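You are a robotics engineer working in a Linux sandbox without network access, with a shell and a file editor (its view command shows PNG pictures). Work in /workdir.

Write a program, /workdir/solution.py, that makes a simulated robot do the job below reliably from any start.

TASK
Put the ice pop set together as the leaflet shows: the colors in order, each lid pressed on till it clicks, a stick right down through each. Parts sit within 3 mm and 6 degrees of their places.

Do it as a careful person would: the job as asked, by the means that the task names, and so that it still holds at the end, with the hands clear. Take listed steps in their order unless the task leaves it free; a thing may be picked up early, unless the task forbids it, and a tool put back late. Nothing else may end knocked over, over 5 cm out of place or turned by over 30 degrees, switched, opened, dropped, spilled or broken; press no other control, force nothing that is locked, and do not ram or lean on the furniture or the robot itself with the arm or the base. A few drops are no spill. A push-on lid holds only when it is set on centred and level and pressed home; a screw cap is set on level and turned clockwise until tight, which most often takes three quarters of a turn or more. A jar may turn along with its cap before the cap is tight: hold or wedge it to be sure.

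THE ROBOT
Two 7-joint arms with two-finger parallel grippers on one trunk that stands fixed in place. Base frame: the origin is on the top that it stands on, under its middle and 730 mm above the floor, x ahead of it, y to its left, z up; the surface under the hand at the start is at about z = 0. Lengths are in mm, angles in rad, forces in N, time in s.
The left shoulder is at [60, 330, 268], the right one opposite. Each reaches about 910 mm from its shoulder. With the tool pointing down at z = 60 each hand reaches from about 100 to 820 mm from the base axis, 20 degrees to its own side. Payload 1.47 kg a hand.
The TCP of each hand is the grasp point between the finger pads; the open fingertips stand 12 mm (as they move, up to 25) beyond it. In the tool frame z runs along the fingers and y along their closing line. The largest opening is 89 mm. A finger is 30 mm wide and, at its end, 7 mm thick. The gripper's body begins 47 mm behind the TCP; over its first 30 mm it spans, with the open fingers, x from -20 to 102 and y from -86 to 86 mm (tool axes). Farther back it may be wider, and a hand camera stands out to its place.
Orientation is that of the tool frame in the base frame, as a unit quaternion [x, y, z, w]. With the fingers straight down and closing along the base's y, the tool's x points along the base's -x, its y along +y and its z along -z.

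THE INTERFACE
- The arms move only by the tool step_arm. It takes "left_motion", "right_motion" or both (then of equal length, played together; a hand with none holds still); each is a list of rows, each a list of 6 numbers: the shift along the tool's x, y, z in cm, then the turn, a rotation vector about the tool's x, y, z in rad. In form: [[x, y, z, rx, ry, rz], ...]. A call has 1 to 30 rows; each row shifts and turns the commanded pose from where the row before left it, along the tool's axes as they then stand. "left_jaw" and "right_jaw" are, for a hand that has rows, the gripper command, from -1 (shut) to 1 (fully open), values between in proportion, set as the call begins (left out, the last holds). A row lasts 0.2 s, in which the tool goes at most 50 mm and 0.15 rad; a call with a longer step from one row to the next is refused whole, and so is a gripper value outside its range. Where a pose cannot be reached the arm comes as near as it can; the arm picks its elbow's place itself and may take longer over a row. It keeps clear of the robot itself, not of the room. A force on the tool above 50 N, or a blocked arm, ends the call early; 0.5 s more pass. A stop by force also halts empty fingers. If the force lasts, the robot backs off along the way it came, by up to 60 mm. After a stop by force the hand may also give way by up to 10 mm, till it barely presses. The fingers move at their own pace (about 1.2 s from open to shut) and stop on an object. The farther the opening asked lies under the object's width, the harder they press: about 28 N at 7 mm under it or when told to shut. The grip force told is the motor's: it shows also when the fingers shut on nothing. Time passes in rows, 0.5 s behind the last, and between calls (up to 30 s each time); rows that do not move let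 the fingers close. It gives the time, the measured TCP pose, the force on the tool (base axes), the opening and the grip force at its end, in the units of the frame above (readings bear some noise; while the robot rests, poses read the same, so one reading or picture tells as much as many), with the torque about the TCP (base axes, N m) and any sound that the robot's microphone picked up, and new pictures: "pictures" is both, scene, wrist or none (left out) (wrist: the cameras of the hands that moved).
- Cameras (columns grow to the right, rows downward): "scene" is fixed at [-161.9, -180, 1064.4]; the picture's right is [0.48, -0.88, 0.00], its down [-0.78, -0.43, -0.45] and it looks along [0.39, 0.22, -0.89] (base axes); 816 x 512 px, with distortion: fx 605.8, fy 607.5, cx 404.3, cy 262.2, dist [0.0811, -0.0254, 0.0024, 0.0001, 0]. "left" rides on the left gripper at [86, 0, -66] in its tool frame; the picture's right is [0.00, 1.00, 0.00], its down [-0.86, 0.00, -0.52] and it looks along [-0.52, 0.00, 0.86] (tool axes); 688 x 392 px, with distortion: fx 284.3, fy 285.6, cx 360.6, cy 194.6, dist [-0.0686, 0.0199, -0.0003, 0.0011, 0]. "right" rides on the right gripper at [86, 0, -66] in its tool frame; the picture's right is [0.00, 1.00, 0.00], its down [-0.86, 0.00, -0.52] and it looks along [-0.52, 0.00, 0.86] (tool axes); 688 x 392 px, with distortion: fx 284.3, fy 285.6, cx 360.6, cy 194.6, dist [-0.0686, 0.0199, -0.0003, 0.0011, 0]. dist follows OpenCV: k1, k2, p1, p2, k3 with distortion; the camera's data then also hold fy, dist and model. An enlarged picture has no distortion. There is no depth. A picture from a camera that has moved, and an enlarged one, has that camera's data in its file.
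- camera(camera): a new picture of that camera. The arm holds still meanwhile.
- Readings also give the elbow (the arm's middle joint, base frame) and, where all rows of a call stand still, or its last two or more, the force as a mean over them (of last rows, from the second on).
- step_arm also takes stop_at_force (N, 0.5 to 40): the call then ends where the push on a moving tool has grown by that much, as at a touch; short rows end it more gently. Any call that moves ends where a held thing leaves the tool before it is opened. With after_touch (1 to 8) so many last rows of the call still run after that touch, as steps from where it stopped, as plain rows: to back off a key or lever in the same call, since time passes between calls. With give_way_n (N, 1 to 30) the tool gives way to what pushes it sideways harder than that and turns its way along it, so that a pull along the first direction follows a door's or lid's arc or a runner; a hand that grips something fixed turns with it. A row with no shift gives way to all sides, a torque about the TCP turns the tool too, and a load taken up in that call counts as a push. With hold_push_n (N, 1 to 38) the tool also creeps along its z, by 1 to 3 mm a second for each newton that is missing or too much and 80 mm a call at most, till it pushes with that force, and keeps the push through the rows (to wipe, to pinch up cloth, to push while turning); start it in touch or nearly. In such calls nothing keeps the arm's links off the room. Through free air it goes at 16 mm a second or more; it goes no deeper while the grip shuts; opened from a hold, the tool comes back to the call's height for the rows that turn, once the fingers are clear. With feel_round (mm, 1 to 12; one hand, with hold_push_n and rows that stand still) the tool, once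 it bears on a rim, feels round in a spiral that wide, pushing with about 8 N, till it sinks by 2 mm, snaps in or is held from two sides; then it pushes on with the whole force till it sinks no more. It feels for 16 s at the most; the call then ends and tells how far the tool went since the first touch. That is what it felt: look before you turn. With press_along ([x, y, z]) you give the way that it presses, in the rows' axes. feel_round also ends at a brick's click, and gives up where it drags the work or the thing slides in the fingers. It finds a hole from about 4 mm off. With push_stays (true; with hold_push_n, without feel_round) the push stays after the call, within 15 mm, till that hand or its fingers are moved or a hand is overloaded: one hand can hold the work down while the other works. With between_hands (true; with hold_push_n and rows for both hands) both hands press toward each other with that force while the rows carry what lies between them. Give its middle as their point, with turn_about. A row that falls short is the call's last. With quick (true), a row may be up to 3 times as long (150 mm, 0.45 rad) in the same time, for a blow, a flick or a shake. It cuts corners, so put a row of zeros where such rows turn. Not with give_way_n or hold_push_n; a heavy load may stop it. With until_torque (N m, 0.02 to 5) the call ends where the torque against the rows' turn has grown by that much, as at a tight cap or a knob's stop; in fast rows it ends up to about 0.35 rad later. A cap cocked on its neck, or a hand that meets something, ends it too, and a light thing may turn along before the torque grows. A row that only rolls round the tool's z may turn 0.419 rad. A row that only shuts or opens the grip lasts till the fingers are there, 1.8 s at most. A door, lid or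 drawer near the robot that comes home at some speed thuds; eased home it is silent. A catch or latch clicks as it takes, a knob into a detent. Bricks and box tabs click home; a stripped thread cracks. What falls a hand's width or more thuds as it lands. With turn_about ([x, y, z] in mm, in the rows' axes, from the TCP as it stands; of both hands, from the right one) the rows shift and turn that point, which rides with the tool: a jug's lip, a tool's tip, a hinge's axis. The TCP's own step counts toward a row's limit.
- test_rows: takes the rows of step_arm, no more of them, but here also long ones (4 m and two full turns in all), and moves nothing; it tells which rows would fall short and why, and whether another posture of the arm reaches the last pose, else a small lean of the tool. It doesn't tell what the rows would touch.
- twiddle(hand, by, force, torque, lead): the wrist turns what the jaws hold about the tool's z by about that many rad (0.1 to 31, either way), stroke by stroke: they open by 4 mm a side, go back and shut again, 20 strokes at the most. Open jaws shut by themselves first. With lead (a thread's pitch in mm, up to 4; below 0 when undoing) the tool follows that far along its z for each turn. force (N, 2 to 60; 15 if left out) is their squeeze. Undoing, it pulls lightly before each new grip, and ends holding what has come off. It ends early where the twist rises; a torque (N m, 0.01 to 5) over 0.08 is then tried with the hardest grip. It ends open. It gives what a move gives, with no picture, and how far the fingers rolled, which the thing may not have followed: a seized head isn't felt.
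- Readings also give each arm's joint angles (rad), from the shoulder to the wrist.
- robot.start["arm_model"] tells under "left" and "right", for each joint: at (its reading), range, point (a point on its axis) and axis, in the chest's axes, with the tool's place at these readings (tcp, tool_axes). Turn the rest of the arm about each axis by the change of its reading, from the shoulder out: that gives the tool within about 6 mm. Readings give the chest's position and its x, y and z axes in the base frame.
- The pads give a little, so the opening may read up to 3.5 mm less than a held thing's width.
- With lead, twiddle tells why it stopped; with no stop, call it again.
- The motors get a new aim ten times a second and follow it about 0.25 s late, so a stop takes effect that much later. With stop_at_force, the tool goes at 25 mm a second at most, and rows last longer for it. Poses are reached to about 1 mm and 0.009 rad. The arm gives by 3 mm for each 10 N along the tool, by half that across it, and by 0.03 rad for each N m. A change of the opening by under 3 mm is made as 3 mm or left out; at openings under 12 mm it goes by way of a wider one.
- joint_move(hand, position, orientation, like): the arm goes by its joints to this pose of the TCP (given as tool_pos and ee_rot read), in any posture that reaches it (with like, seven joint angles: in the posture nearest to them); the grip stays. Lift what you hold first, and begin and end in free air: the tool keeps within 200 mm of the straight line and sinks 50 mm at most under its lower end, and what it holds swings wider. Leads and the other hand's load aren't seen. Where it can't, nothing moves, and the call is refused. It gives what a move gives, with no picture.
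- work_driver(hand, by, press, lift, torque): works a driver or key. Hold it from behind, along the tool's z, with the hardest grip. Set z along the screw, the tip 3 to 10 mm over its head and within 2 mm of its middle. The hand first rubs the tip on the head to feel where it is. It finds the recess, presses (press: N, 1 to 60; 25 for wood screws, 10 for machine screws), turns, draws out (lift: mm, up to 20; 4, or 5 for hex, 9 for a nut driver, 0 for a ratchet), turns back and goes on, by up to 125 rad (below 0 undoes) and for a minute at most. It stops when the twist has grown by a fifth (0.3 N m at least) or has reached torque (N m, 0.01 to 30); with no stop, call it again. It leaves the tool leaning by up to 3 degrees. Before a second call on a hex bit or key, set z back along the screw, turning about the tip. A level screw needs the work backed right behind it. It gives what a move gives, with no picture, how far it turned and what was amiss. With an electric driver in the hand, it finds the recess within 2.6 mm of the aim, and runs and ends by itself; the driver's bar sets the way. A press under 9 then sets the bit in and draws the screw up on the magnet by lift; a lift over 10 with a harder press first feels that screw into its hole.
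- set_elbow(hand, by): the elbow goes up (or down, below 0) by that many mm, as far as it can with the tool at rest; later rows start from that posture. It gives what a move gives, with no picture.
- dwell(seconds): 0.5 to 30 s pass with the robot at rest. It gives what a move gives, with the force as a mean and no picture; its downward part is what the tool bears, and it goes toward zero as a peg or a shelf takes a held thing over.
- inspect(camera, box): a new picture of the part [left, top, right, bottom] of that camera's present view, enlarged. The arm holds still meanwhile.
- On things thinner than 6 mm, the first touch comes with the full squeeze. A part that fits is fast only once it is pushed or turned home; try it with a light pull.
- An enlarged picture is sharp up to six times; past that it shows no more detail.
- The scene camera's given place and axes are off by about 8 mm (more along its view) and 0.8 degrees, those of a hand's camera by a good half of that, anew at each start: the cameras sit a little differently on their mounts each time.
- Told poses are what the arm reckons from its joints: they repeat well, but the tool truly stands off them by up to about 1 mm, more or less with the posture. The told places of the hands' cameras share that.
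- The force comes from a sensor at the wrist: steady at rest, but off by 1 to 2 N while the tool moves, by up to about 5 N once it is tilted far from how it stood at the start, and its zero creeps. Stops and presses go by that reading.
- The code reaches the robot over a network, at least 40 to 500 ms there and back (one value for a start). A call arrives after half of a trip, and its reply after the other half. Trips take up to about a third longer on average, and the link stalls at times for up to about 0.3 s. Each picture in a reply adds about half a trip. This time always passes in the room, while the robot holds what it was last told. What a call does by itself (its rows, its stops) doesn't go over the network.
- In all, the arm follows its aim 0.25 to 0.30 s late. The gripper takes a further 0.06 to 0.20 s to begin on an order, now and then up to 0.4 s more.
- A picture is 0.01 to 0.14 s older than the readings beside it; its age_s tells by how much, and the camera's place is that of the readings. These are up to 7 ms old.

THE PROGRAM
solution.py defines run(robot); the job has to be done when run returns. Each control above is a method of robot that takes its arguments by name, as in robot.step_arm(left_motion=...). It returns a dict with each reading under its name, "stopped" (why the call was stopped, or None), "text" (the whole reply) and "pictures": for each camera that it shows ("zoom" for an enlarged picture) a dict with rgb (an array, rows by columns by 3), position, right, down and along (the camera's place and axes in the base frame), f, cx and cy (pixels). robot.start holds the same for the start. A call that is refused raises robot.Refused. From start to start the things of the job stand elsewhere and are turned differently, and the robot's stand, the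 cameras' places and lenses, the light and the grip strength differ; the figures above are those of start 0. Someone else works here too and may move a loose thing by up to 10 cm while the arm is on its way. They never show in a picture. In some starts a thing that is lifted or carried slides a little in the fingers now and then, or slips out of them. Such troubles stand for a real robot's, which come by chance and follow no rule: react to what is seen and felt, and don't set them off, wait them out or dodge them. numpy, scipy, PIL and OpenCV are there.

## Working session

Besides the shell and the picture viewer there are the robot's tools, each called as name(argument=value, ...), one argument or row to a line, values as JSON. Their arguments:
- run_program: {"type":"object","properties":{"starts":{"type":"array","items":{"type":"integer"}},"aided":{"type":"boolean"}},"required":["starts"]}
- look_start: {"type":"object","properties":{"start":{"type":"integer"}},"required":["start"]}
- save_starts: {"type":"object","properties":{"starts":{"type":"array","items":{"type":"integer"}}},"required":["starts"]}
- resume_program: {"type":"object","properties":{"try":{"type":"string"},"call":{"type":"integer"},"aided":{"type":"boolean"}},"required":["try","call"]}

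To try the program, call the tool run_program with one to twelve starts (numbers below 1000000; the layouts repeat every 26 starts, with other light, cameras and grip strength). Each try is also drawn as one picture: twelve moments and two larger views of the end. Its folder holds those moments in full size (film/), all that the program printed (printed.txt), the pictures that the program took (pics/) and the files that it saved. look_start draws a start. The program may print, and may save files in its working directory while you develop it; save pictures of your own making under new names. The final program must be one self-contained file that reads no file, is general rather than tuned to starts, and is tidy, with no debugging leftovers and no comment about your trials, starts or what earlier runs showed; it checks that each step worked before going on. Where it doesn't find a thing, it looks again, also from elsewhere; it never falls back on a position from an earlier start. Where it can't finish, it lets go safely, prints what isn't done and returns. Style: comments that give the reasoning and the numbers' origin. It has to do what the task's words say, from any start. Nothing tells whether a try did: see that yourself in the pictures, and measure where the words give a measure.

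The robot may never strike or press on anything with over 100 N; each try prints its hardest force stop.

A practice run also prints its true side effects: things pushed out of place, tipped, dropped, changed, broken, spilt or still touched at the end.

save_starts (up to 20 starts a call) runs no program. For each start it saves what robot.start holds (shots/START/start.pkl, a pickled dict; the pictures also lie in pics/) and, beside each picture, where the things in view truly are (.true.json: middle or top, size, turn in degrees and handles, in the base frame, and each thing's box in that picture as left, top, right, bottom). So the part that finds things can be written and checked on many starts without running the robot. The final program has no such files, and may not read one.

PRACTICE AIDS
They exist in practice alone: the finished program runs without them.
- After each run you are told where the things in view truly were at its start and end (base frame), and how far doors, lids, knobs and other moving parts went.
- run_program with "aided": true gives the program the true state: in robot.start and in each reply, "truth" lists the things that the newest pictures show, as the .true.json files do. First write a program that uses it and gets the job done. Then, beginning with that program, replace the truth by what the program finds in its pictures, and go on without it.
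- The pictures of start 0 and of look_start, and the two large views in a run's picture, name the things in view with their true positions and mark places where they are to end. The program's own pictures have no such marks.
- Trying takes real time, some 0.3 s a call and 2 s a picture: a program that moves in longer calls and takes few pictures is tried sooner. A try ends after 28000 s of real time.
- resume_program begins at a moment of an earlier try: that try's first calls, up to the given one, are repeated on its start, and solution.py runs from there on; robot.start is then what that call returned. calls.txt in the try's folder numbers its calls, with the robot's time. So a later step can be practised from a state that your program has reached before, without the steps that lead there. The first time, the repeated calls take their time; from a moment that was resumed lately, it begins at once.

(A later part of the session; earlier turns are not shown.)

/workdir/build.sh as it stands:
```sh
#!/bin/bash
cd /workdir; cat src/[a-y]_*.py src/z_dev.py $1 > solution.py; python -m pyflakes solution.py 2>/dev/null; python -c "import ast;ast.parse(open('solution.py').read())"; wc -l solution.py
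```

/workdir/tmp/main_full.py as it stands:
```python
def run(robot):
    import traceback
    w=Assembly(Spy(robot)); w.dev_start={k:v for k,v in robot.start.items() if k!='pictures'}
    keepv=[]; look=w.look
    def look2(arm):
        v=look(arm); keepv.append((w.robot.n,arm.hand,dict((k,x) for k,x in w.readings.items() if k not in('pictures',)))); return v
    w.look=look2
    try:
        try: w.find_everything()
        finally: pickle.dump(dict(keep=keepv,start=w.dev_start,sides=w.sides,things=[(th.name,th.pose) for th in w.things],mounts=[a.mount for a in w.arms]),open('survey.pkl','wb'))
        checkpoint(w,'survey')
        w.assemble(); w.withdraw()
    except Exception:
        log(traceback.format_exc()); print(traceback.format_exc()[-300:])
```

```bash
cd /workdir; for r in 070 071; do echo == $r; grep -v "fit picture\|vantage\|joint l\|inspect\|test_rows" runs/${r}_start147/log.txt | head -44 | sed 's/ q \[[^]]*\]//' | cut -c1-150; python tmp/sm.py $r | cut -c1-600; done
```

```text
== 070
   #71 camera left 
   #72 camera right 
plan left 30 [150.2, 403.7, 71.1, 163.7, -30.0, -180.0] [293.0, 113.1, 75.1, -175.2, -30.0, -180.0]
   #74 t=239.4 step_ l [302.7, 114.6, 108.5] F [-0.1, 0.5, -0.9] gap 12.1   
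rock 5 [-0.1, 0.5, -0.9] -0.30
   #75 t=240.5 step_ l [309.3, 115.1, 106.7] F [0.0, 1.4, -1.0] gap 12.1 {'stop_at_force': 10.0}  
   #76 t=241.9 step_ l [302.5, 114.5, 109.6] F [0.2, 0.7, 0.3] gap 12.1   
   #77 t=244.0 step_ l [302.4, 114.5, 176.2] F [0.1, 0.7, -0.1] gap 12.1   
PLAN stand left tilt 30 width 12 cost 57.60  [150.2, 403.7, 71.1, 163.7, -30.0, -180.0] [293.0, 113.1, 75.1, -175.2, -30.0, -180.0]
measure tray share 1.00 pose [304.0, -23.3, -0.0, -85.2, -0.0, 0.0] change [-0.6, 0.8, -0.0, -0.0, -0.0, 0.0]
measure stand share 0.71 pose [326.7, 186.3, 140.7, 94.5, 0.1, -0.6] change [-0.1, 0.3, -4.3, -0.3, -0.6, -0.1]
measure stand share 0.67 pose [326.5, 186.3, 144.7, 94.7, -0.0, -0.6] change [-0.2, 0.2, -0.3, -0.2, -0.6, 0.0]
measure stand share 0.72 pose [326.5, 186.2, 144.6, 94.4, 0.4, -0.6] change [-0.2, 0.5, -0.4, -0.5, -0.6, -0.3]
measure stand share 0.68 pose [326.8, 186.5, 138.5, 94.9, -0.3, -0.7] change [0.0, 0.1, -6.5, 0.0, -0.7, 0.3]
measure stand share 0.71 pose [326.8, 186.6, 138.6, 95.2, -0.6, -0.7] change [0.1, -0.1, -6.4, 0.3, -0.7, 0.6]
measure stand share 0.67 pose [326.8, 186.3, 137.9, 94.6, -0.0, -0.7] change [0.1, 0.2, -7.1, -0.3, -0.7, 0.0]
measure stand share 0.70 pose [327.2, 186.6, 133.6, 95.1, -0.7, -0.9] change [0.2, -0.2, -11.3, 0.2, -0.9, 0.7]
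measure stand share 0.64 pose [327.4, 186.4, 127.3, 94.8, -0.1, -0.8] change [0.5, 0.1, -17.6, -0.1, -0.9, 0.1]
measure stand share 0.49 pose [315.4, 185.4, 128.8, 94.7, -0.1, 9.0] change [-1.6, 0.2, -18.3, -0.1, 9.0, 0.2]
   #86 t=255.9 step_ l [303.3, 115.3, 112.0] F [-0.2, 0.8, 0.2] gap 12.1 {'stop_at_force': 15.0}  
   #87 t=257.3 step_ l [304.2, 113.9, 111.8] F [-0.2, 0.8, 0.1] gap 12.1   
   #88 t=259.2 step_ l [303.2, 114.5, 95.4] F [-0.2, 0.7, -1.0] gap 12.1 {'stop_at_force': 5.0} stopped in row 6 (left hand): the force on the tool ch
   #89 t=260.5 step_ l [303.3, 114.4, 94.9] F [-0.8, 0.8, 0.8] gap 12.1 {'stop_at_force': 5.0} stopped in row 3 (left hand): the force on the tool cha
touch stand off [-0.38, -0.24, 10.9]
   #90 t=261.9 step_ l [303.5, 114.9, 108.8] F [0.1, 0.2, -0.9] gap 12.1   
rock 5 [0.1, 0.2, -0.9] -0.10
   #91 t=263.0 step_ l [310.4, 115.2, 107.6] F [0.0, 0.4, -1.2] gap 12.1 {'stop_at_force': 10.0}  
   #92 t=264.3 step_ l [304.0, 115.5, 108.8] F [-0.1, 0.6, 0.1] gap 12.1   
TROUBLE in place the stand does not go into its place
   #93 t=266.5 step_ l [303.1, 114.9, 180.8] F [-0.3, 0.8, 0.0] gap 12.1   
measure tray share 1.00 pose [303.8, -22.2, -0.0, -85.1, -0.0, -0.0] change [-1.1, -0.5, -0.0, 0.2, -0.0, -0.0]
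measure stand share 0.73 pose [326.4, 186.3, 145.1, 94.6, 0.5, -0.7] change [-0.1, 0.2, 4.0, 0.0, 0.1, -0.4]
measure stand share 0.71 pose [326.9, 186.3, 139.1, 94.3, 0.5, -0.8] change [0.2, 0.1, -2.1, -0.2, -0.1, -0.3]
measure stand share 0.73 pose [326.4, 186.3, 145.2, 94.6, 0.5, -0.7] change [-0.1, 0.2, 4.0, 0.0, 0.1, -0.4]
measure stand share 0.65 pose [327.3, 186.5, 133.3, 94.6, 0.2, -1.0] change [0.4, -0.0, -7.8, 0.1, -0.2, -0.0]
measure stand share 0.70 pose [326.9, 186.3, 138.3, 94.4, 0.6, -0.8] change [0.2, 0.2, -2.9, -0.2, -0.1, -0.4]
measure stand share 0.64 pose [327.2, 186.5, 133.0, 94.6, 0.2, -0.8] change [0.5, -0.0, -8.1, 0.1, -0.1, -0.1]
measure stand share 0.48 pose [339.0, 186.3, 122.4, 95.1, 0.6, -11.3] change [0.7, -0.6, -18.4, 0.7, -10.5, -0.5]
measure stand share 0.61 pose [327.0, 185.3, 123.6, 94.8, 0.6, -0.8] change [0.2, -0.6, -17.5, 0.3, -0.0, -0.5]
measure stand share 0.50 pose [315.5, 185.5, 128.5, 94.5, 0.3, 8.8] change [-0.9, 0.1, -14.8, -0.1, 9.6, -0.1]
   #102 t=278.8 step_ l [303.4, 115.4, 107.9] F [0.0, 0.6, 0.4] gap 12.1 {'stop_at_force': 15.0}  
   #103 t=280.4 step_ l [302.9, 115.5, 96.1] F [0.1, 0.8, -1.1] gap 12.1 {'stop_at_force': 5.0} stopped in row 5 (left hand): the force on the tool ch
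   #104 t=281.8 step_ l [302.8, 115.6, 94.9] F [-0.6, 0.6, 1.0] gap 12.1 {'stop_at_force': 5.0} stopped in row 3 (left hand): the force on the tool ch
   #105 t=283.0 step_ l [302.8, 115.6, 94.9] F [-0.6, 0.7, 1.1] gap 12.1 {'stop_at_force': 5.0} stopped in row 3 (left hand): the force on the tool ch
070_start147:  a<30 [#92 stand misfit] [#130 stand misfit] [#158 stand misfit] a< a>
  END #256 <run_path>.Trouble: test over
  low: #83 stand 0.49; #99 stand 0.48; #99 stand 0.50; #137 stand 0.49
   t 536.5 cpu 30
== 071
   #71 camera left 
   #72 camera right 
plan left 30 [150.2, 403.7, 71.1, 163.7, -30.0, -180.0] [293.0, 113.1, 75.1, -175.2, -30.0, -180.0]
PLAN stand left tilt 30 width 12 cost 57.60  [150.2, 403.7, 71.1, 163.7, -30.0, -180.0] [293.0, 113.1, 75.1, -175.2, -30.0, -180.0]
measure tray share 0.89 pose [303.3, -23.7, -0.1, -85.2, -0.0, -0.0] change [-0.3, -0.1, -0.1, -0.0, -0.0, -0.0]
measure tray share 0.89 pose [303.3, -23.7, -0.1, -85.2, -0.0, -0.0] change [-0.3, -0.1, -0.1, -0.0, -0.0, -0.0]
measure stand share 0.64 pose [327.7, 185.4, 81.8, 94.6, 0.7, 3.2] change [-3.1, 0.3, -19.1, 0.1, 3.3, -0.8]
measure stand share 0.70 pose [326.5, 185.5, 95.3, 94.7, 0.0, -0.6] change [-7.9, -0.1, -5.5, 0.3, -0.6, -0.2]
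measure stand share 0.65 pose [326.4, 186.0, 103.0, 94.6, -0.5, -0.6] change [-8.0, -0.1, 2.1, 0.2, -0.6, 0.3]
measure stand share 0.34 pose [341.5, 187.5, 90.0, 93.9, -0.3, -9.0] change [-0.5, 0.5, -11.5, -0.5, -8.9, 0.0]
measure stand share 0.70 pose [326.7, 185.4, 92.3, 94.6, 0.4, 4.8] change [-2.7, 0.1, -8.8, 0.2, 4.9, -0.5]
measure stand share 0.68 pose [323.3, 185.3, 88.4, 94.9, 0.1, 10.2] change [-1.1, 0.0, -13.3, 0.4, 10.3, -0.2]
measure stand share 0.34 pose [343.3, 187.6, 88.1, 93.9, -0.4, -9.9] change [0.4, 0.3, -13.5, -0.6, -9.8, 0.1]
measure stand share 0.56 pose [327.2, 185.3, 84.9, 94.1, 0.4, 4.4] change [-2.6, -0.1, -16.1, -0.3, 4.4, -0.5]
measure stand share 0.84 pose [326.8, 185.6, 84.2, 94.9, 0.1, 8.6] change [0.9, 0.1, -17.3, 0.5, 8.6, -0.3]
   #83 t=238.2 step_ l [289.1, 113.0, 120.0] F [0.2, 0.8, 0.2] gap 12.1 {'stop_at_force': 15.0}  
   #84 t=240.6 step_ l [288.8, 113.1, 91.3] F [0.2, 0.7, 1.5] gap 12.1 {'stop_at_force': 5.0} stopped in row 8 (left hand): the force on the tool chan
   #85 t=241.9 step_ l [288.8, 113.1, 91.3] F [0.2, 0.3, 1.2] gap 12.1 {'stop_at_force': 5.0} stopped in row 3 (left hand): the force on the tool chan
touch stand off [0.27, 0.02, -0.27]
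   #86 t=243.2 step_ l [288.8, 113.0, 91.2] F [-0.2, 0.7, 0.5] gap 21.8 {'left_jaw': -0.5045045045045045}  
   #87 t=245.2 step_ l [288.9, 113.4, 149.8] F [-0.5, 0.4, 0.2] gap 21.8   
measure stand share 0.90 pose [291.5, 114.2, 4.0, 95.3, 0.0, 0.0] change [0.5, 0.3, -0.0, 0.3, 0.0, 0.0]
measure stand share 0.90 pose [291.5, 114.2, 4.0, 95.3, 0.0, 0.0] change [0.5, 0.3, -0.0, 0.3, 0.0, 0.0]
placed stand off seat [-0.5, -0.2, -0.0, -179.5, 0.0, 0.0] in tray [-138.5, -0.2, 4.0, -179.5, 0.0, 0.0]
CHECKPOINT 88 stand t 245.2 cpu 5
PLAN stand left tilt 0 width 12 cost 15.23  [472.8, 229.6, 66.9, -40.6, 0.0, -180.0] [291.7, 113.8, 70.9, -175.2, -0.0, -180.0]
   #89 t=248.0 step_ l [288.8, 113.3, 149.7] F [-0.4, 0.6, 0.2] gap 28.1 {'left_jaw': -0.36936936936936937}  
measure stand share 0.93 pose [472.8, 229.3, 0.1, 50.1, -0.0, -0.0] change [-0.3, -0.2, 0.1, 0.7, -0.0, -0.0]
   #95 t=257.6 step_ l [473.2, 229.1, 113.5] F [-0.6, 0.2, 0.7] gap 28.1 {'stop_at_force': 15.0}  
measure stand share 0.92 pose [472.5, 229.1, 0.0, 50.2, -0.0, -0.0] change [-0.3, 0.2, 0.0, 0.0, -0.0, -0.0]
   #97 t=260.9 step_ l [472.5, 229.5, 66.1] F [-0.3, 0.5, 0.8] gap 28.1 {'stop_at_force': 5.0}  
   #98 t=262.7 step_ l [472.4, 229.5, 66.1] F [-0.2, 0.4, 0.9] gap 12.1 {'left_jaw': -1.0}  
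   #99 t=265.3 step_ l [472.9, 230.1, 166.1] F [-0.7, 0.5, -0.1] gap 12.1   
TROUBLE the stand slipped out of the hand
   #102 t=270.8 step_ l [375.9, 137.0, 181.6] F [-0.8, 0.7, 0.7] gap 10.1 {'left_jaw': -0.7747747747747747}  
   #103 t=272.1 step_ l [375.9, 137.0, 181.6] F [-0.7, 0.6, 0.6] gap 10.1   
   #106 camera left 
   #110 t=288.3 joint r [268.0, -547.7, 486.5] F [-0.2, 0.4, 0.6] gap 10.5   
   #111 t=290.3 joint r [419.8, -286.2, 430.6] F [-0.6, 0.3, 0.7] gap 10.5   
   #112 t=292.3 joint r [259.9, 16.6, 375.0] F [0.1, 0.5, 0.4] gap 10.5   
   #114 camera right 
   #115 t=296.1 joint r [420.3, -287.1, 430.6] F [0.0, 0.4, 0.3] gap 10.5   
   #116 t=298.1 joint r [267.6, -548.9, 486.4] F [-0.2, 0.6, -0.1] gap 10.5   
   #117 t=300.0 joint r [21.7, -545.7, 540.1] F [-0.2, 0.5, 0.2] gap 10.5   
071_start147:  a<30 a< [#101 stand DROP] a> [#162 right arm was stopped: stopped in row 2 (right hand): force on tool ch] a> [#231 right arm was stopped: stopped in row 2 (right hand): force on tool ch] a> [#294 right arm was stopped: stopped in row 2 (right hand): force on tool ch] a> [#358 right arm was stopped: stopped in row 2 (right hand): force on tool ch] a<-15 [#413 left arm was stopped: stopped in row 2 (left hand): force on tool chan] a< [#476 left arm was stopped: stopped in row 2 (left hand): force on tool chan] a>23 [#546 right arm was stopped: stopped in row 2 (right hand): force
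  END #848 <run_path>.Trouble: the stand would not go into its place
  low: #80 stand 0.34; #80 stand 0.34; #227 stand 0.50; #291 stand 0.46; #291 stand 0.38; #543 stand 0.48; #601 stand 0.41; #601 stand 0.43; #663 stand 0.41; #663 stand 0.42; #663 stand 0.39; #733 stand 0.32; #733 stand 0.41; #733 stand 0.48
   t 1734.5 cpu 228
```

```bash
cd /workdir; awk '/#114 camera/,/#172/' runs/071_start147/log.txt | grep -v "vantage\|inspect\|test_rows" | sed 's/ q \[[^]]*\]//' | cut -c1-170
```

```text
   #114 camera right 
   #115 t=296.1 joint r [420.3, -287.1, 430.6] F [0.0, 0.4, 0.3] gap 10.5   
   #116 t=298.1 joint r [267.6, -548.9, 486.4] F [-0.2, 0.6, -0.1] gap 10.5   
   #117 t=300.0 joint r [21.7, -545.7, 540.1] F [-0.2, 0.5, 0.2] gap 10.5   
   #118 t=302.7 joint l [188.1, 524.2, 492.5] F [-0.9, 0.5, 0.7] gap 10.1   
   #119 t=304.4 joint l [299.3, 386.5, 436.7] F [-0.4, 0.5, 0.6] gap 10.1   
   #120 t=306.2 joint l [284.5, 199.9, 375.1] F [-1.1, 0.5, 0.9] gap 10.1   
   #122 camera left 
fits 0.81 [388.1, 146.2, 0.0, 139.1, -0.0, 0.0] 0.73 0.77 [387.4, 146.5, 0.3, -40.6, 0.8, 0.2] 0.77
identify stand 0.79 0.73 [388.1, 146.2, 0.0, 139.1, -0.0, 0.0]
   #123 t=314.2 joint l [368.0, 168.2, 355.4] F [-0.9, 0.5, 0.7] gap 10.1   
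   #124 t=316.8 joint l [462.0, 146.6, 240.5] F [-0.2, 1.2, 0.7] gap 10.1   
   #127 t=321.4 joint l [388.2, 143.4, 256.8] F [-0.8, 0.8, 0.6] gap 10.1   
   #130 t=325.9 joint l [313.7, 146.4, 240.8] F [-0.9, 0.2, 1.1] gap 10.1   
   #133 t=329.8 joint l [387.1, 149.8, 256.6] F [-0.6, 0.5, 0.5] gap 10.1   
fits 0.87 [388.5, 145.7, 0.0, 139.8, 0.0, -0.0] 0.65 0.81 [388.5, 145.8, 0.0, 139.5, 0.1, -0.0] 0.76
identify stand 0.85 0.65 [388.5, 145.7, 0.0, 139.8, 0.0, -0.0]
CHECKPOINT 135 stand t 331.0 cpu 21
PLAN stand right tilt 0 width 12 cost 14.90  [388.5, 145.7, 66.9, 49.8, -0.0, 180.0] [291.7, 113.8, 70.9, 4.8, 0.0, 180.0]
   #136 t=343.4 step_ r [21.5, -547.1, 539.5] F [-0.2, 0.7, 0.8] gap 28.5 {'right_jaw': -0.36936936936936937}  
   #137 t=346.3 joint l [403.7, 414.7, 360.4] F [-0.7, 0.8, 0.9] gap 10.1   
   #138 t=348.2 joint l [224.9, 581.9, 458.0] F [-0.6, 0.4, 0.4] gap 10.1   
   #139 t=350.9 joint l [21.8, 547.1, 539.9] F [-0.7, 0.4, 0.6] gap 10.1   
   #140 t=353.7 joint r [318.0, -617.7, 452.0] F [-0.3, 0.8, 0.7] gap 28.5   
   #141 t=356.4 joint r [569.2, -298.0, 313.6] F [0.3, 0.6, 0.4] gap 28.5   
   #142 t=359.2 joint r [389.3, 145.2, 142.8] F [0.0, 0.6, 0.7] gap 28.5   
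measure stand share 0.90 pose [387.2, 145.4, 0.0, 138.9, 0.0, -0.0] change [0.8, 1.1, 0.0, -0.9, 0.0, 0.0]
      fit picture 16
measure stand share 0.89 pose [387.2, 145.4, 0.1, 138.9, 0.0, -0.0] change [0.8, 1.1, 0.1, -0.9, 0.0, 0.0]
      fit picture 17
   #145 t=362.9 joint r [387.2, 146.1, 143.0] F [-0.3, 0.5, 0.3] gap 28.5   
   #147 t=365.5 step_ r [386.6, 144.7, 113.0] F [-0.1, 0.6, 0.8] gap 28.5 {'stop_at_force': 15.0}  
   #148 t=366.9 step_ r [388.1, 145.4, 112.9] F [-0.1, 0.7, 0.7] gap 28.5   
measure stand share 0.88 pose [387.0, 145.3, 0.2, 138.9, 0.0, -0.0] change [0.1, 0.2, 0.2, 0.1, 0.0, -0.0]
      fit picture 18
measure stand share 0.88 pose [387.0, 145.3, 0.2, 138.9, 0.0, -0.0] change [0.1, 0.2, 0.2, 0.1, 0.0, -0.0]
      fit picture 19
   #150 t=370.3 step_ r [386.1, 145.2, 66.4] F [-0.2, 0.4, 0.5] gap 28.5 {'stop_at_force': 5.0}  
   #151 t=372.1 step_ r [386.0, 145.5, 66.4] F [-0.3, 0.4, 0.8] gap 12.1 {'right_jaw': -1.0}  
   #152 t=374.7 step_ r [386.7, 145.4, 167.4] F [-0.1, 0.7, 0.2] gap 12.1   
   #153 t=376.1 joint r [347.1, 87.6, 227.6] F [-0.6, 1.0, 0.2] gap 12.1   
   #154 t=378.2 joint r [241.6, 109.6, 166.7] F [-0.2, 0.5, 0.6] gap 12.1   
measure tray share 1.00 pose [301.7, -24.0, -0.0, -85.6, -0.0, -0.0] change [0.1, -0.7, -0.0, -0.3, -0.0, 0.0]
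      fit picture 20
   #157 t=381.1 joint r [291.4, 113.8, 166.9] F [-0.2, 0.2, 0.1] gap 12.1   
measure stand share 0.98 pose [291.1, 113.7, 96.4, 94.8, -0.1, 0.6] change [0.0, 0.1, -4.1, -0.4, -0.7, 0.1]
      fit picture 21
   #160 t=383.7 joint r [290.8, 113.4, 170.7] F [-0.1, 0.6, 0.3] gap 12.1   
   #162 t=385.9 step_ r [290.6, 114.7, 157.1] F [-0.3, 0.4, 1.1] gap 12.1 {'stop_at_force': 15.0} stopped in row 2 (right hand): the force on the tool changed by as much 
TROUBLE the right arm was stopped: stopped in row 2 (right hand): the force on the tool changed by as much as was asked; the commanded pose now lies on the row's line, as
   #163 t=388.1 step_ r [290.5, 114.3, 230.2] F [-0.2, 0.5, -0.2] gap 12.1   
   #164 t=390.4 joint l [-146.6, 404.8, 540.4] F [-0.5, 0.7, 0.7] gap 10.1   
   #165 t=391.7 joint r [258.7, 51.7, 230.3] F [-0.1, 0.6, 0.2] gap 12.1   
   #166 t=394.0 joint r [109.8, 89.0, 170.3] F [-0.2, 0.6, 0.3] gap 12.1   
   #167 t=399.2 step_ r [109.6, 90.2, 71.0] F [0.0, 1.0, 1.5] gap 12.1 {'stop_at_force': 5.0} stopped in row 22 (right hand): the force on the tool changed by as much as 
   #168 t=400.5 step_ r [109.8, 90.6, 71.0] F [-0.3, 0.6, 1.2] gap 12.1 {'stop_at_force': 5.0} stopped in row 3 (right hand): the force on the tool changed by as much as 
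   #169 t=402.0 step_ r [109.8, 90.6, 71.0] F [-0.2, 0.7, 0.6] gap 32.0 {'right_jaw': -0.277027027027027}  
   #170 t=404.2 step_ r [109.5, 90.3, 142.9] F [-0.2, 0.7, 0.6] gap 32.0   
   #171 t=405.4 step_ r [109.5, 90.3, 142.8] F [-0.2, 0.7, 0.5] gap 32.0 {'right_jaw': -0.2792792792792792}  
   #172 t=406.7 step_ r [109.5, 90.3, 142.8] F [-0.2, 0.7, 0.6] gap 32.0   
```

View /workdir/runs/071_start147/film.png

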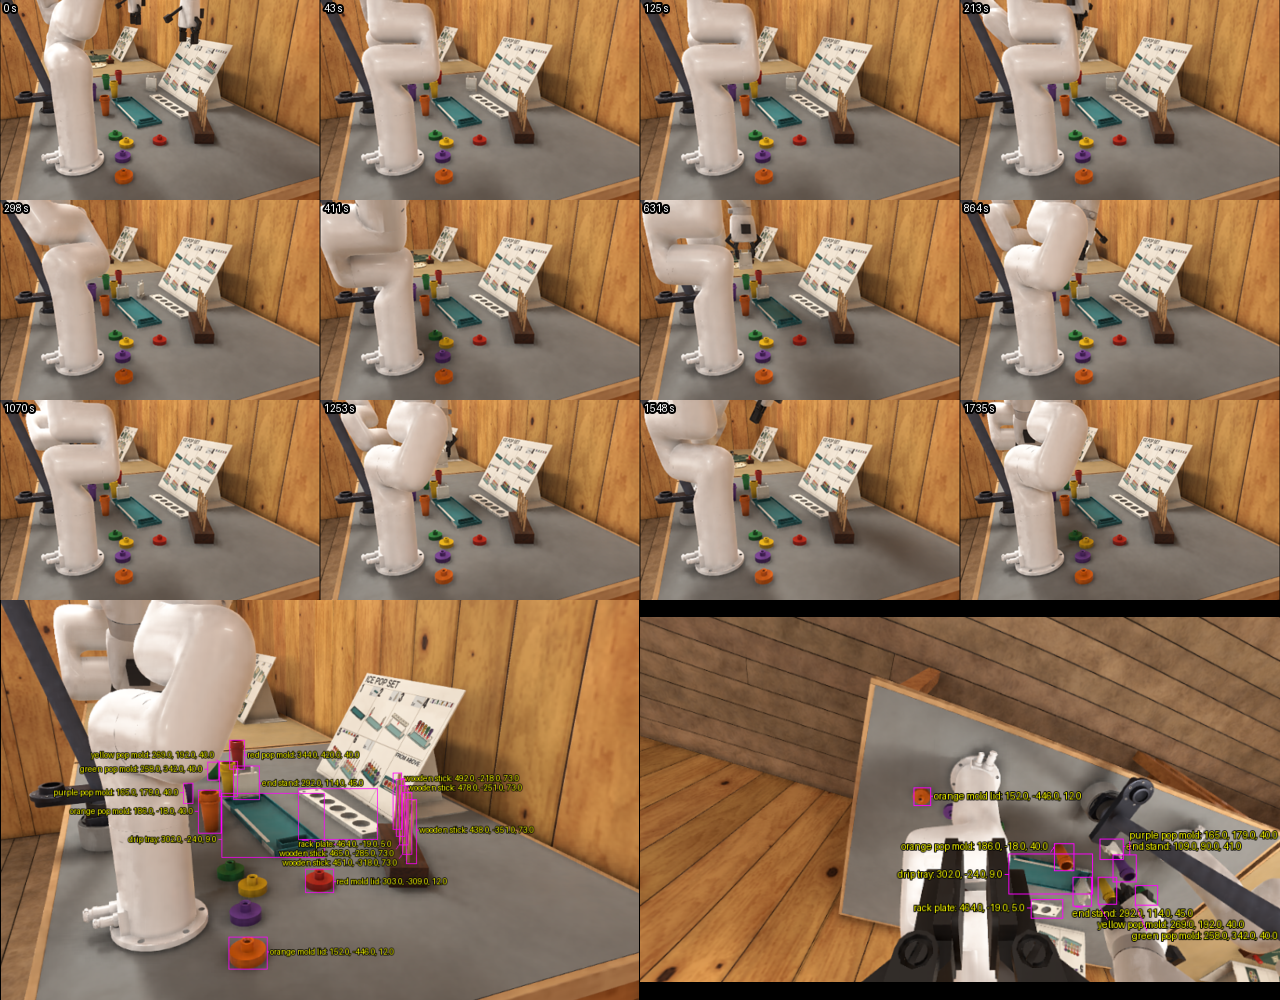

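```bash
cd /workdir; cp -r src tmp/src_072; ./build.sh tmp/main_full.py
```

```text
2628 solution.py
```

run_program(
  starts=[153,154,155,156,157,158,159,160,161,162],
)

```text
start 153: the program ran to its end; ended at 1504 s after 877 calls; force stops 0; side effects: none; picture: runs/072_start153/film.png
truly, at the start (base frame, mm): drip tray middle [321.0, -33.0, 9.0], turned -91.0 degrees; end stand middle [187.0, 10.0, 41.0], turned -152.0 degrees; end stand middle [437.0, 209.0, 41.0], turned 164.0 degrees; rack plate middle [445.0, -40.0, 5.0], turned -92.0 degrees; red pop mold middle [451.0, 423.0, 40.0], turned 170.0 degrees; wooden stick middle [410.0, -265.0, 73.0], turned -76.0 degrees; wooden stick middle [418.0, -300.0, 73.0], turned -76.0 degrees; wooden stick middle [427.0, -335.0, 73.0], turned -76.0 degrees; wooden stick middle [436.0, -370.0, 73.0], turned -76.0 degrees; purple pop mold middle [320.0, 205.0, 40.0], turned 116.0 degrees; wooden stick middle [445.0, -405.0, 73.0], turned -76.0 degrees; red mold lid middle [326.0, -241.0, 12.0], turned -74.0 degrees; orange mold lid middle [216.0, -495.0, 12.0], turned -60.0 degrees; yellow mold lid middle [328.0, -317.0, 12.0], turned 21.0 degrees; green mold lid middle [192.0, -106.0, 12.0], turned 10.0 degrees; purple mold lid middle [327.0, -397.0, 12.0], turned 110.0 degrees
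truly, at the end (base frame, mm): drip tray middle [321.0, -33.0, 9.0], turned -91.0 degrees; end stand middle [318.0, -171.0, 45.0], turned -91.0 degrees; end stand middle [324.0, 104.0, 45.0], turned 89.0 degrees; rack plate middle [320.0, -33.0, 77.0], turned -91.0 degrees; red pop mold middle [322.0, 67.0, 60.0], turned 63.0 degrees; wooden stick middle [317.0, -134.0, 92.0], turned -87.0 degrees; orange pop mold middle [320.0, 16.0, 60.0], turned 0.0 degrees; wooden stick middle [319.0, -83.0, 92.0], turned -106.0 degrees; yellow pop mold middle [321.0, -34.0, 60.0], turned 51.0 degrees; wooden stick middle [321.0, -34.0, 92.0], turned -77.0 degrees; green pop mold middle [319.0, -83.0, 60.0], turned -48.0 degrees; wooden stick middle [320.0, 16.0, 92.0], turned -88.0 degrees; purple pop mold middle [318.0, -134.0, 60.0], turned 151.0 degrees; wooden stick middle [322.0, 67.0, 92.0], turned -95.0 degrees; red mold lid middle [322.0, 67.0, 103.0], turned -90.0 degrees; orange mold lid middle [320.0, 16.0, 103.0], turned 84.0 degrees
Recovering: the rack plate slipped out of the hand.
Recovering: the orange lid is not where it was.

start 154: the program ran to its end; ended at 1492 s after 923 calls; force stops 0; side effects: none; picture: runs/072_start154/film.png
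truly, at the start (base frame, mm): drip tray middle [313.0, 80.0, 9.0], turned -93.0 degrees; end stand middle [402.0, -69.0, 41.0], turned 172.0 degrees; end stand middle [388.0, 295.0, 41.0], turned 27.0 degrees; rack plate middle [473.0, -29.0, 5.0], turned -89.0 degrees; red pop mold middle [138.0, 148.0, 40.0], turned 173.0 degrees; wooden stick middle [389.0, -166.0, 73.0], turned -88.0 degrees; orange pop mold middle [192.0, 71.0, 40.0], turned 79.0 degrees; wooden stick middle [390.0, -202.0, 73.0], turned -88.0 degrees; yellow pop mold middle [229.0, 359.0, 40.0], turned -19.0 degrees; wooden stick middle [391.0, -238.0, 73.0], turned -88.0 degrees; green pop mold middle [250.0, 550.0, 40.0], turned 113.0 degrees; wooden stick middle [392.0, -274.0, 73.0], turned -88.0 degrees; purple pop mold middle [464.0, 326.0, 40.0], turned -10.0 degrees; wooden stick middle [393.0, -310.0, 73.0], turned -88.0 degrees; red mold lid middle [285.0, -209.0, 12.0], turned -57.0 degrees; orange mold lid middle [280.0, -362.0, 12.0], turned 18.0 degrees
truly, at the end (base frame, mm): drip tray middle [313.0, 80.0, 9.0], turned -93.0 degrees; end stand middle [306.0, -58.0, 45.0], turned 87.0 degrees; end stand middle [319.0, 218.0, 45.0], turned -93.0 degrees; rack plate middle [312.0, 79.0, 77.0], turned -93.0 degrees; red pop mold middle [317.0, 179.0, 60.0], turned 27.0 degrees; wooden stick middle [306.0, -19.0, 92.0], turned -80.0 degrees; orange pop mold middle [315.0, 128.0, 60.0], turned 133.0 degrees; wooden stick middle [310.0, 30.0, 92.0], turned -47.0 degrees; yellow pop mold middle [313.0, 79.0, 60.0], turned -127.0 degrees; wooden stick middle [313.0, 79.0, 92.0], turned -124.0 degrees; green pop mold middle [310.0, 30.0, 60.0], turned 10.0 degrees; wooden stick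 middle [314.0, 128.0, 92.0], turned -123.0 degrees; purple pop mold middle [307.0, -20.0, 60.0], turned -57.0 degrees; wooden stick middle [317.0, 179.0, 92.0], turned -123.0 degrees; red mold lid middle [317.0, 179.0, 103.0], turned -45.0 degrees; orange mold lid middle [315.0, 128.0, 103.0], turned 24.0 degrees
Recovering: the red mold is not where it was.

start 155: the program ran to its end; ended at 1265 s after 802 calls; force stops 0; side effects: none; picture: runs/072_start155/film.png
truly, at the start (base frame, mm): drip tray middle [327.0, 73.0, 9.0], turned 82.0 degrees; end stand middle [199.0, -18.0, 41.0], turned 79.0 degrees; end stand middle [351.0, 289.0, 41.0], turned 69.0 degrees; rack plate middle [451.0, -67.0, 5.0], turned -87.0 degrees; wooden stick middle [403.0, -256.0, 73.0], turned -91.0 degrees; orange pop mold middle [229.0, -151.0, 40.0], turned 78.0 degrees; wooden stick middle [402.0, -292.0, 73.0], turned -91.0 degrees; wooden stick middle [402.0, -328.0, 73.0], turned -91.0 degrees; green pop mold middle [448.0, 175.0, 40.0], turned 82.0 degrees; wooden stick middle [402.0, -364.0, 73.0], turned -91.0 degrees; purple pop mold middle [447.0, 383.0, 40.0], turned 31.0 degrees; wooden stick middle [401.0, -400.0, 73.0], turned -91.0 degrees; red mold lid middle [325.0, -260.0, 12.0], turned -66.0 degrees; orange mold lid middle [73.0, -459.0, 12.0], turned -62.0 degrees; yellow mold lid middle [290.0, -352.0, 12.0], turned -58.0 degrees; green mold lid middle [211.0, -282.0, 12.0], turned 67.0 degrees
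truly, at the end (base frame, mm): drip tray middle [328.0, 73.0, 9.0], turned 82.0 degrees; end stand middle [309.0, -64.0, 45.0], turned 82.0 degrees; end stand middle [346.0, 209.0, 45.0], turned 82.0 degrees; rack plate middle [326.0, 72.0, 77.0], turned -98.0 degrees; red pop mold middle [314.0, -26.0, 60.0], turned 113.0 degrees; wooden stick middle [339.0, 171.0, 92.0], turned -40.0 degrees; orange pop mold middle [320.0, 23.0, 60.0], turned 54.0 degrees; wooden stick middle [332.0, 122.0, 92.0], turned -113.0 degrees; yellow pop mold middle [326.0, 72.0, 60.0], turned -21.0 degrees; wooden stick middle [326.0, 71.0, 92.0], turned -113.0 degrees; green pop mold middle [333.0, 122.0, 60.0], turned 92.0 degrees; wooden stick middle [320.0, 22.0, 92.0], turned -113.0 degrees; purple pop mold middle [340.0, 171.0, 60.0], turned -84.0 degrees; wooden stick middle [314.0, -26.0, 92.0], turned -114.0 degrees; red mold lid middle [314.0, -26.0, 103.0], turned 46.0 degrees; orange mold lid middle [320.0, 23.0, 103.0], turned 60.0 degrees

start 156: the program ran to its end; ended at 1725 s after 919 calls; force stops 0; side effects: none; picture: runs/072_start156/film.png
truly, at the start (base frame, mm): drip tray middle [260.0, 24.0, 9.0], turned -84.0 degrees; end stand middle [331.0, 374.0, 41.0], turned 134.0 degrees; end stand middle [364.0, 298.0, 41.0], turned 67.0 degrees; rack plate middle [405.0, 1.0, 5.0], turned -95.0 degrees; red pop mold middle [450.0, 248.0, 40.0], turned 85.0 degrees; wooden stick middle [396.0, -209.0, 73.0], turned -77.0 degrees; orange pop mold middle [113.0, -6.0, 40.0], turned -36.0 degrees; wooden stick middle [404.0, -245.0, 73.0], turned -77.0 degrees; yellow pop mold middle [72.0, 193.0, 40.0], turned 96.0 degrees; wooden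 stick middle [412.0, -280.0, 73.0], turned -77.0 degrees; green pop mold middle [230.0, 307.0, 40.0], turned 94.0 degrees; wooden stick middle [420.0, -315.0, 73.0], turned -77.0 degrees; purple pop mold middle [79.0, 75.0, 40.0], turned -40.0 degrees; wooden stick middle [428.0, -350.0, 73.0], turned -77.0 degrees; red mold lid middle [262.0, -292.0, 12.0], turned -73.0 degrees; yellow mold lid middle [75.0, -197.0, 12.0], turned -99.0 degrees
truly, at the end (base frame, mm): drip tray middle [261.0, 25.0, 9.0], turned -84.0 degrees; end stand middle [247.0, 163.0, 45.0], turned 96.0 degrees; end stand middle [275.0, -112.0, 45.0], turned 96.0 degrees; rack plate middle [261.0, 26.0, 77.0], turned -84.0 degrees; red pop mold middle [250.0, 126.0, 60.0], turned 20.0 degrees; wooden stick middle [270.0, -74.0, 92.0], turned -40.0 degrees; orange pop mold middle [255.0, 76.0, 60.0], turned 60.0 degrees; wooden stick middle [266.0, -24.0, 91.0], turned -72.0 degrees; yellow pop mold middle [259.0, 26.0, 60.0], turned 82.0 degrees; wooden stick middle [260.0, 25.0, 92.0], turned -69.0 degrees; green pop mold middle [265.0, -24.0, 60.0], turned -170.0 degrees; wooden stick middle [255.0, 75.0, 92.0], turned -46.0 degrees; purple pop mold middle [270.0, -74.0, 60.0], turned -38.0 degrees; wooden stick middle [250.0, 125.0, 92.0], turned -71.0 degrees; red mold lid middle [250.0, 126.0, 103.0], turned -83.0 degrees; orange mold lid middle [255.0, 76.0, 103.0], turned 20.0 degrees
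Recovering: the green lid slipped out of the hand.

start 157: the program ran to its end; ended at 1571 s after 1061 calls; force stops 0; side effects: none; picture: runs/072_start157/film.png
truly, at the start (base frame, mm): drip tray middle [286.0, 97.0, 9.0], turned -95.0 degrees; end stand middle [210.0, 334.0, 41.0], turned 157.0 degrees; end stand middle [250.0, 435.0, 41.0], turned -83.0 degrees; rack plate middle [416.0, 67.0, 5.0], turned -91.0 degrees; red pop mold middle [489.0, 193.0, 40.0], turned -85.0 degrees; wooden stick middle [381.0, -170.0, 73.0], turned -91.0 degrees; orange pop mold middle [157.0, 443.0, 40.0], turned 25.0 degrees; wooden stick middle [381.0, -206.0, 73.0], turned -91.0 degrees; yellow pop mold middle [475.0, 338.0, 40.0], turned -9.0 degrees; wooden stick middle [380.0, -242.0, 73.0], turned -91.0 degrees; green pop mold middle [165.0, 139.0, 40.0], turned -111.0 degrees; wooden stick middle [380.0, -278.0, 73.0], turned -91.0 degrees; purple pop mold middle [289.0, 350.0, 40.0], turned -106.0 degrees; wooden stick middle [379.0, -314.0, 73.0], turned -91.0 degrees; red mold lid middle [260.0, -182.0, 12.0], turned -110.0 degrees; orange mold lid middle [192.0, -375.0, 12.0], turned 77.0 degrees
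truly, at the end (base frame, mm): drip tray middle [288.0, 97.0, 9.0], turned -95.0 degrees; end stand middle [275.0, -41.0, 45.0], turned -95.0 degrees; end stand middle [301.0, 234.0, 45.0], turned -95.0 degrees; rack plate middle [288.0, 97.0, 77.0], turned -95.0 degrees; red pop mold middle [297.0, 196.0, 60.0], turned 141.0 degrees; wooden stick middle [277.0, -1.0, 92.0], turned -78.0 degrees; orange pop mold middle [292.0, 146.0, 60.0], turned 34.0 degrees; wooden stick middle [282.0, 47.0, 92.0], turned -80.0 degrees; yellow pop mold middle [287.0, 96.0, 60.0], turned 14.0 degrees; wooden stick middle [287.0, 96.0, 92.0], turned -77.0 degrees; green pop mold middle [282.0, 48.0, 60.0], turned -110.0 degrees; wooden stick middle [292.0, 145.0, 92.0], turned -78.0 degrees; purple pop mold middle [278.0, -2.0, 60.0], turned -108.0 degrees; wooden stick middle [296.0, 196.0, 92.0], turned -66.0 degrees; red mold lid middle [297.0, 196.0, 103.0], turned -127.0 degrees; orange mold lid middle [292.0, 146.0, 103.0], turned 115.0 degrees
Recovering: the red mold is not where it was.

start 158: the program ran to its end; ended at 1457 s after 892 calls; force stops 0; side effects: none; picture: runs/072_start158/film.png
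truly, at the start (base frame, mm): drip tray middle [310.0, -40.0, 9.0], turned -90.0 degrees; end stand middle [426.0, 184.0, 41.0], turned 6.0 degrees; end stand middle [479.0, 110.0, 41.0], turned -156.0 degrees; rack plate middle [421.0, -98.0, 5.0], turned -87.0 degrees; red pop mold middle [219.0, 128.0, 40.0], turned -82.0 degrees; wooden stick middle [384.0, -291.0, 73.0], turned -91.0 degrees; orange pop mold middle [207.0, 42.0, 40.0], turned -167.0 degrees; wooden stick middle [384.0, -327.0, 73.0], turned -91.0 degrees; yellow pop mold middle [241.0, 204.0, 40.0], turned -147.0 degrees; wooden stick middle [384.0, -363.0, 73.0], turned -91.0 degrees; green pop mold middle [487.0, 393.0, 40.0], turned -53.0 degrees; wooden stick middle [383.0, -399.0, 73.0], turned -91.0 degrees; purple pop mold middle [359.0, 352.0, 40.0], turned -49.0 degrees; wooden stick middle [383.0, -435.0, 73.0], turned -91.0 degrees; red mold lid middle [209.0, -187.0, 12.0], turned -62.0 degrees; orange mold lid middle [199.0, -449.0, 12.0], turned -152.0 degrees
truly, at the end (base frame, mm): drip tray middle [310.0, -40.0, 9.0], turned -90.0 degrees; end stand middle [310.0, 98.0, 45.0], turned -90.0 degrees; end stand middle [310.0, -178.0, 45.0], turned -90.0 degrees; rack plate middle [310.0, -40.0, 77.0], turned -90.0 degrees; red pop mold middle [310.0, 61.0, 60.0], turned -97.0 degrees; wooden stick middle [309.0, -140.0, 92.0], turned -59.0 degrees; orange pop mold middle [309.0, 10.0, 60.0], turned 175.0 degrees; wooden stick middle [309.0, -90.0, 92.0], turned -76.0 degrees; yellow pop mold middle [309.0, -40.0, 60.0], turned -163.0 degrees; wooden stick middle [309.0, -40.0, 92.0], turned -74.0 degrees; green pop mold middle [309.0, -90.0, 60.0], turned -163.0 degrees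; wooden stick middle [310.0, 10.0, 92.0], turned -87.0 degrees; purple pop mold middle [308.0, -140.0, 60.0], turned -106.0 degrees; wooden stick middle [310.0, 60.0, 92.0], turned -75.0 degrees; red mold lid middle [310.0, 61.0, 103.0], turned -121.0 degrees; orange mold lid middle [309.0, 10.0, 103.0], turned -50.0 degrees
Recovering: the yellow lid is not where it was.

start 159: the program ran to its end; ended at 1301 s after 790 calls; force stops 0; side effects: none; picture: runs/072_start159/film.png
truly, at the start (base frame, mm): drip tray middle [307.0, -136.0, 9.0], turned -46.0 degrees; end stand middle [309.0, 113.0, 41.0], turned -120.0 degrees; end stand middle [-115.0, 163.0, 41.0], turned -128.0 degrees; rack plate middle [359.0, -41.0, 5.0], turned -44.0 degrees; red pop mold middle [107.0, 199.0, 40.0], turned -131.0 degrees; wooden stick middle [541.0, -204.0, 73.0], turned -30.0 degrees; orange pop mold middle [181.0, -179.0, 40.0], turned 131.0 degrees; wooden stick middle [572.0, -222.0, 73.0], turned -30.0 degrees; yellow pop mold middle [222.0, 150.0, 40.0], turned 76.0 degrees; wooden stick middle [604.0, -240.0, 73.0], turned -30.0 degrees; green pop mold middle [64.0, -181.0, 40.0], turned -167.0 degrees; wooden stick middle [635.0, -258.0, 73.0], turned -30.0 degrees; purple pop mold middle [143.0, 63.0, 40.0], turned 52.0 degrees; wooden stick middle [666.0, -276.0, 73.0], turned -30.0 degrees; red mold lid middle [406.0, -328.0, 12.0], turned -55.0 degrees; orange mold lid middle [398.0, -526.0, 12.0], turned -26.0 degrees
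truly, at the end (base frame, mm): drip tray middle [307.0, -136.0, 9.0], turned -46.0 degrees; end stand middle [403.0, -235.0, 45.0], turned 134.0 degrees; end stand middle [211.0, -37.0, 45.0], turned -46.0 degrees; rack plate middle [307.0, -136.0, 77.0], turned -46.0 degrees; red pop mold middle [238.0, -65.0, 60.0], turned -100.0 degrees; wooden stick middle [238.0, -66.0, 92.0], turned -5.0 degrees; orange pop mold middle [272.0, -100.0, 60.0], turned 160.0 degrees; wooden stick middle [272.0, -101.0, 92.0], turned -29.0 degrees; yellow pop mold middle [307.0, -137.0, 60.0], turned -41.0 degrees; wooden stick middle [306.0, -137.0, 92.0], turned -34.0 degrees; green pop mold middle [341.0, -172.0, 60.0], turned 56.0 degrees; wooden stick middle [340.0, -172.0, 92.0], turned -76.0 degrees; purple pop mold middle [376.0, -208.0, 60.0], turned -32.0 degrees; wooden stick middle [377.0, -209.0, 92.0], turned -15.0 degrees; red mold lid middle [238.0, -65.0, 103.0], turned -40.0 degrees; orange mold lid middle [272.0, -100.0, 103.0], turned 67.0 degrees
Recovering: the stand slipped out of the hand.
Recovering: the rack plate slipped out of the hand.

start 160: the program ran to its end; ended at 1461 s after 810 calls; force stops 0; side effects: none; picture: runs/072_start160/film.png
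truly, at the start (base frame, mm): drip tray middle [307.0, 155.0, 9.0], turned -97.0 degrees; end stand middle [285.0, 488.0, 41.0], turned -124.0 degrees; end stand middle [383.0, 409.0, 41.0], turned -165.0 degrees; rack plate middle [419.0, 161.0, 5.0], turned 90.0 degrees; red pop mold middle [174.0, 251.0, 40.0], turned 16.0 degrees; wooden stick middle [556.0, -58.0, 73.0], turned -129.0 degrees; orange pop mold middle [183.0, 21.0, 40.0], turned -113.0 degrees; wooden stick middle [533.0, -86.0, 73.0], turned -129.0 degrees; yellow pop mold middle [145.0, 537.0, 40.0], turned -63.0 degrees; wooden stick middle [510.0, -114.0, 73.0], turned -129.0 degrees; green pop mold middle [265.0, 552.0, 40.0], turned -90.0 degrees; wooden stick middle [487.0, -142.0, 73.0], turned -129.0 degrees; purple pop mold middle [457.0, 548.0, 40.0], turned 44.0 degrees; wooden stick middle [464.0, -170.0, 73.0], turned -129.0 degrees; red mold lid middle [382.0, -107.0, 12.0], turned -110.0 degrees; orange mold lid middle [197.0, -268.0, 12.0], turned 159.0 degrees
truly, at the end (base frame, mm): drip tray middle [307.0, 155.0, 9.0], turned -97.0 degrees; end stand middle [323.0, 292.0, 45.0], turned 83.0 degrees; end stand middle [291.0, 18.0, 45.0], turned 83.0 degrees; rack plate middle [307.0, 155.0, 77.0], turned -96.0 degrees; wooden stick middle [556.0, -58.0, 73.0], turned -129.0 degrees; orange pop mold middle [311.0, 205.0, 60.0], turned -22.0 degrees; wooden stick middle [533.0, -86.0, 73.0], turned -129.0 degrees; yellow pop mold middle [308.0, 155.0, 60.0], turned -172.0 degrees; wooden stick middle [510.0, -114.0, 73.0], turned -129.0 degrees; green pop mold middle [300.0, 105.0, 60.0], turned 129.0 degrees; wooden stick middle [487.0, -142.0, 73.0], turned -129.0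 degrees; purple pop mold middle [296.0, 55.0, 60.0], turned -22.0 degrees; wooden stick middle [464.0, -170.0, 73.0], turned -129.0 degrees; red mold lid middle [319.0, 254.0, 103.0], turned -86.0 degrees; orange mold lid middle [311.0, 205.0, 103.0], turned 61.0 degrees; yellow mold lid middle [308.0, 155.0, 103.0], turned -82.0 degrees
Recovering: the stand slipped out of the hand.
Recovering: the orange mold is not where it was.
Recovering: the green lid is not where it was.
Recovering: the fingers did not shut on the green lid as they should.
Recovering: the right hand cannot get down to the green lid.
Recovering: the green lid slipped out of the hand.
Recovering: the left hand cannot get down to the green lid.
e "solution.py", line 2472, in assemble
    part, plan = self.next_move(to_do)
                 ~~~~~~~~~~~~~~^^^^^^^
  File "solution.py", line 2410, in next_move
    raise Blocked(f"no hand can take the {parts[0].name} to its place")
<run_path>.Blocked: no hand can take the green lid to its place

start 161: the program ran to its end; ended at 1471 s after 811 calls; force stops 0; side effects: none; picture: runs/072_start161/film.png
truly, at the start (base frame, mm): drip tray middle [304.0, -42.0, 9.0], turned -92.0 degrees; end stand middle [341.0, 195.0, 41.0], turned -10.0 degrees; end stand middle [317.0, 330.0, 41.0], turned -154.0 degrees; rack plate middle [445.0, -35.0, 5.0], turned 87.0 degrees; red pop mold middle [226.0, 176.0, 40.0], turned -177.0 degrees; wooden stick middle [418.0, -234.0, 73.0], turned -92.0 degrees; orange pop mold middle [179.0, -108.0, 40.0], turned 147.0 degrees; wooden stick middle [417.0, -270.0, 73.0], turned -92.0 degrees; yellow pop mold middle [92.0, 74.0, 40.0], turned 0.0 degrees; wooden stick middle [415.0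, -305.0, 73.0], turned -92.0 degrees; green pop mold middle [95.0, 216.0, 40.0], turned 56.0 degrees; wooden stick middle [414.0, -341.0, 73.0], turned -92.0 degrees; purple pop mold middle [163.0, 33.0, 40.0], turned 60.0 degrees; wooden stick middle [412.0, -377.0, 73.0], turned -92.0 degrees; red mold lid middle [320.0, -318.0, 12.0], turned -107.0 degrees; orange mold lid middle [232.0, -483.0, 12.0], turned -6.0 degrees
truly, at the end (base frame, mm): drip tray middle [304.0, -42.0, 9.0], turned -92.0 degrees; end stand middle [298.0, -180.0, 45.0], turned 88.0 degrees; end stand middle [309.0, 96.0, 45.0], turned 88.0 degrees; rack plate middle [304.0, -41.0, 77.0], turned 87.0 degrees; red pop mold middle [307.0, 58.0, 60.0], turned -167.0 degrees; wooden stick middle [299.0, -143.0, 92.0], turned -62.0 degrees; orange pop mold middle [305.0, 7.0, 60.0], turned 130.0 degrees; wooden stick middle [301.0, -91.0, 92.0], turned -78.0 degrees; yellow pop mold middle [304.0, -41.0, 60.0], turned -4.0 degrees; wooden stick middle [304.0, -42.0, 92.0], turned -77.0 degrees; green pop mold middle [301.0, -92.0, 60.0], turned 39.0 degrees; wooden stick middle [305.0, 7.0, 92.0], turned -78.0 degrees; purple pop mold middle [299.0, -142.0, 60.0], turned 59.0 degrees; wooden stick middle [307.0, 58.0, 92.0], turned -76.0 degrees; red mold lid middle [307.0, 58.0, 103.0], turned -114.0 degrees; orange mold lid middle [305.0, 7.0, 103.0], turned 126.0 degrees
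Recovering: the right hand cannot get down to the red mold.

start 162: the program ran to its end; ended at 1858 s after 1183 calls; force stops 0; side effects: none; picture: runs/072_start162/film.png
truly, at the start (base frame, mm): drip tray middle [244.0, -138.0, 9.0], turned -50.0 degrees; end stand middle [-118.0, 86.0, 41.0], turned 8.0 degrees; end stand middle [54.0, -137.0, 41.0], turned 163.0 degrees; rack plate middle [358.0, -60.0, 5.0], turned -34.0 degrees; red pop mold middle [212.0, 104.0, 40.0], turned -100.0 degrees; wooden stick middle [506.0, -227.0, 73.0], turned -28.0 degrees; orange pop mold middle [223.0, -337.0, 40.0], turned 158.0 degrees; wooden stick middle [538.0, -245.0, 73.0], turned -28.0 degrees; yellow pop mold middle [89.0, 74.0, 40.0], turned 80.0 degrees; wooden stick middle [570.0, -262.0, 73.0], turned -28.0 degrees; green pop mold middle [128.0, -240.0, 40.0], turned -59.0 degrees; wooden stick middle [601.0, -279.0, 73.0], turned -28.0 degrees; purple pop mold middle [92.0, 196.0, 40.0], turned 8.0 degrees; wooden stick middle [633.0, -296.0, 73.0], turned -28.0 degrees; red mold lid middle [469.0, -372.0, 12.0], turned -43.0 degrees; orange mold lid middle [317.0, -541.0, 12.0], turned 121.0 degrees
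truly, at the end (base frame, mm): drip tray middle [244.0, -138.0, 9.0], turned -50.0 degrees; end stand middle [156.0, -32.0, 45.0], turned -50.0 degrees; end stand middle [332.0, -245.0, 45.0], turned 130.0 degrees; rack plate middle [244.0, -138.0, 77.0], turned -50.0 degrees; red pop mold middle [180.0, -61.0, 60.0], turned -78.0 degrees; wooden stick middle [306.0, -215.0, 92.0], turned 21.0 degrees; orange pop mold middle [212.0, -100.0, 60.0], turned -65.0 degrees; wooden stick middle [276.0, -177.0, 92.0], turned -50.0 degrees; yellow pop mold middle [243.0, -138.0, 60.0], turned 103.0 degrees; wooden stick middle [243.0, -139.0, 92.0], turned -9.0 degrees; green pop mold middle [275.0, -176.0, 60.0], turned -95.0 degrees; wooden stick middle [213.0, -100.0, 92.0], turned -43.0 degrees; purple pop mold middle [306.0, -216.0, 60.0], turned -125.0 degrees; wooden stick middle [180.0, -62.0, 92.0], turned -10.0 degrees; red mold lid middle [180.0, -61.0, 103.0], turned 82.0 degrees; orange mold lid middle [212.0, -100.0, 103.0], turned -134.0 degrees
Recovering: the rack plate slipped out of the hand.
Recovering: the rack plate does not lie in the hand as it should.
Recovering: the green mold is not where it was.
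Recovering: the yellow lid slipped out of the hand.
Recovering: the yellow lid slipped out of the hand.
```

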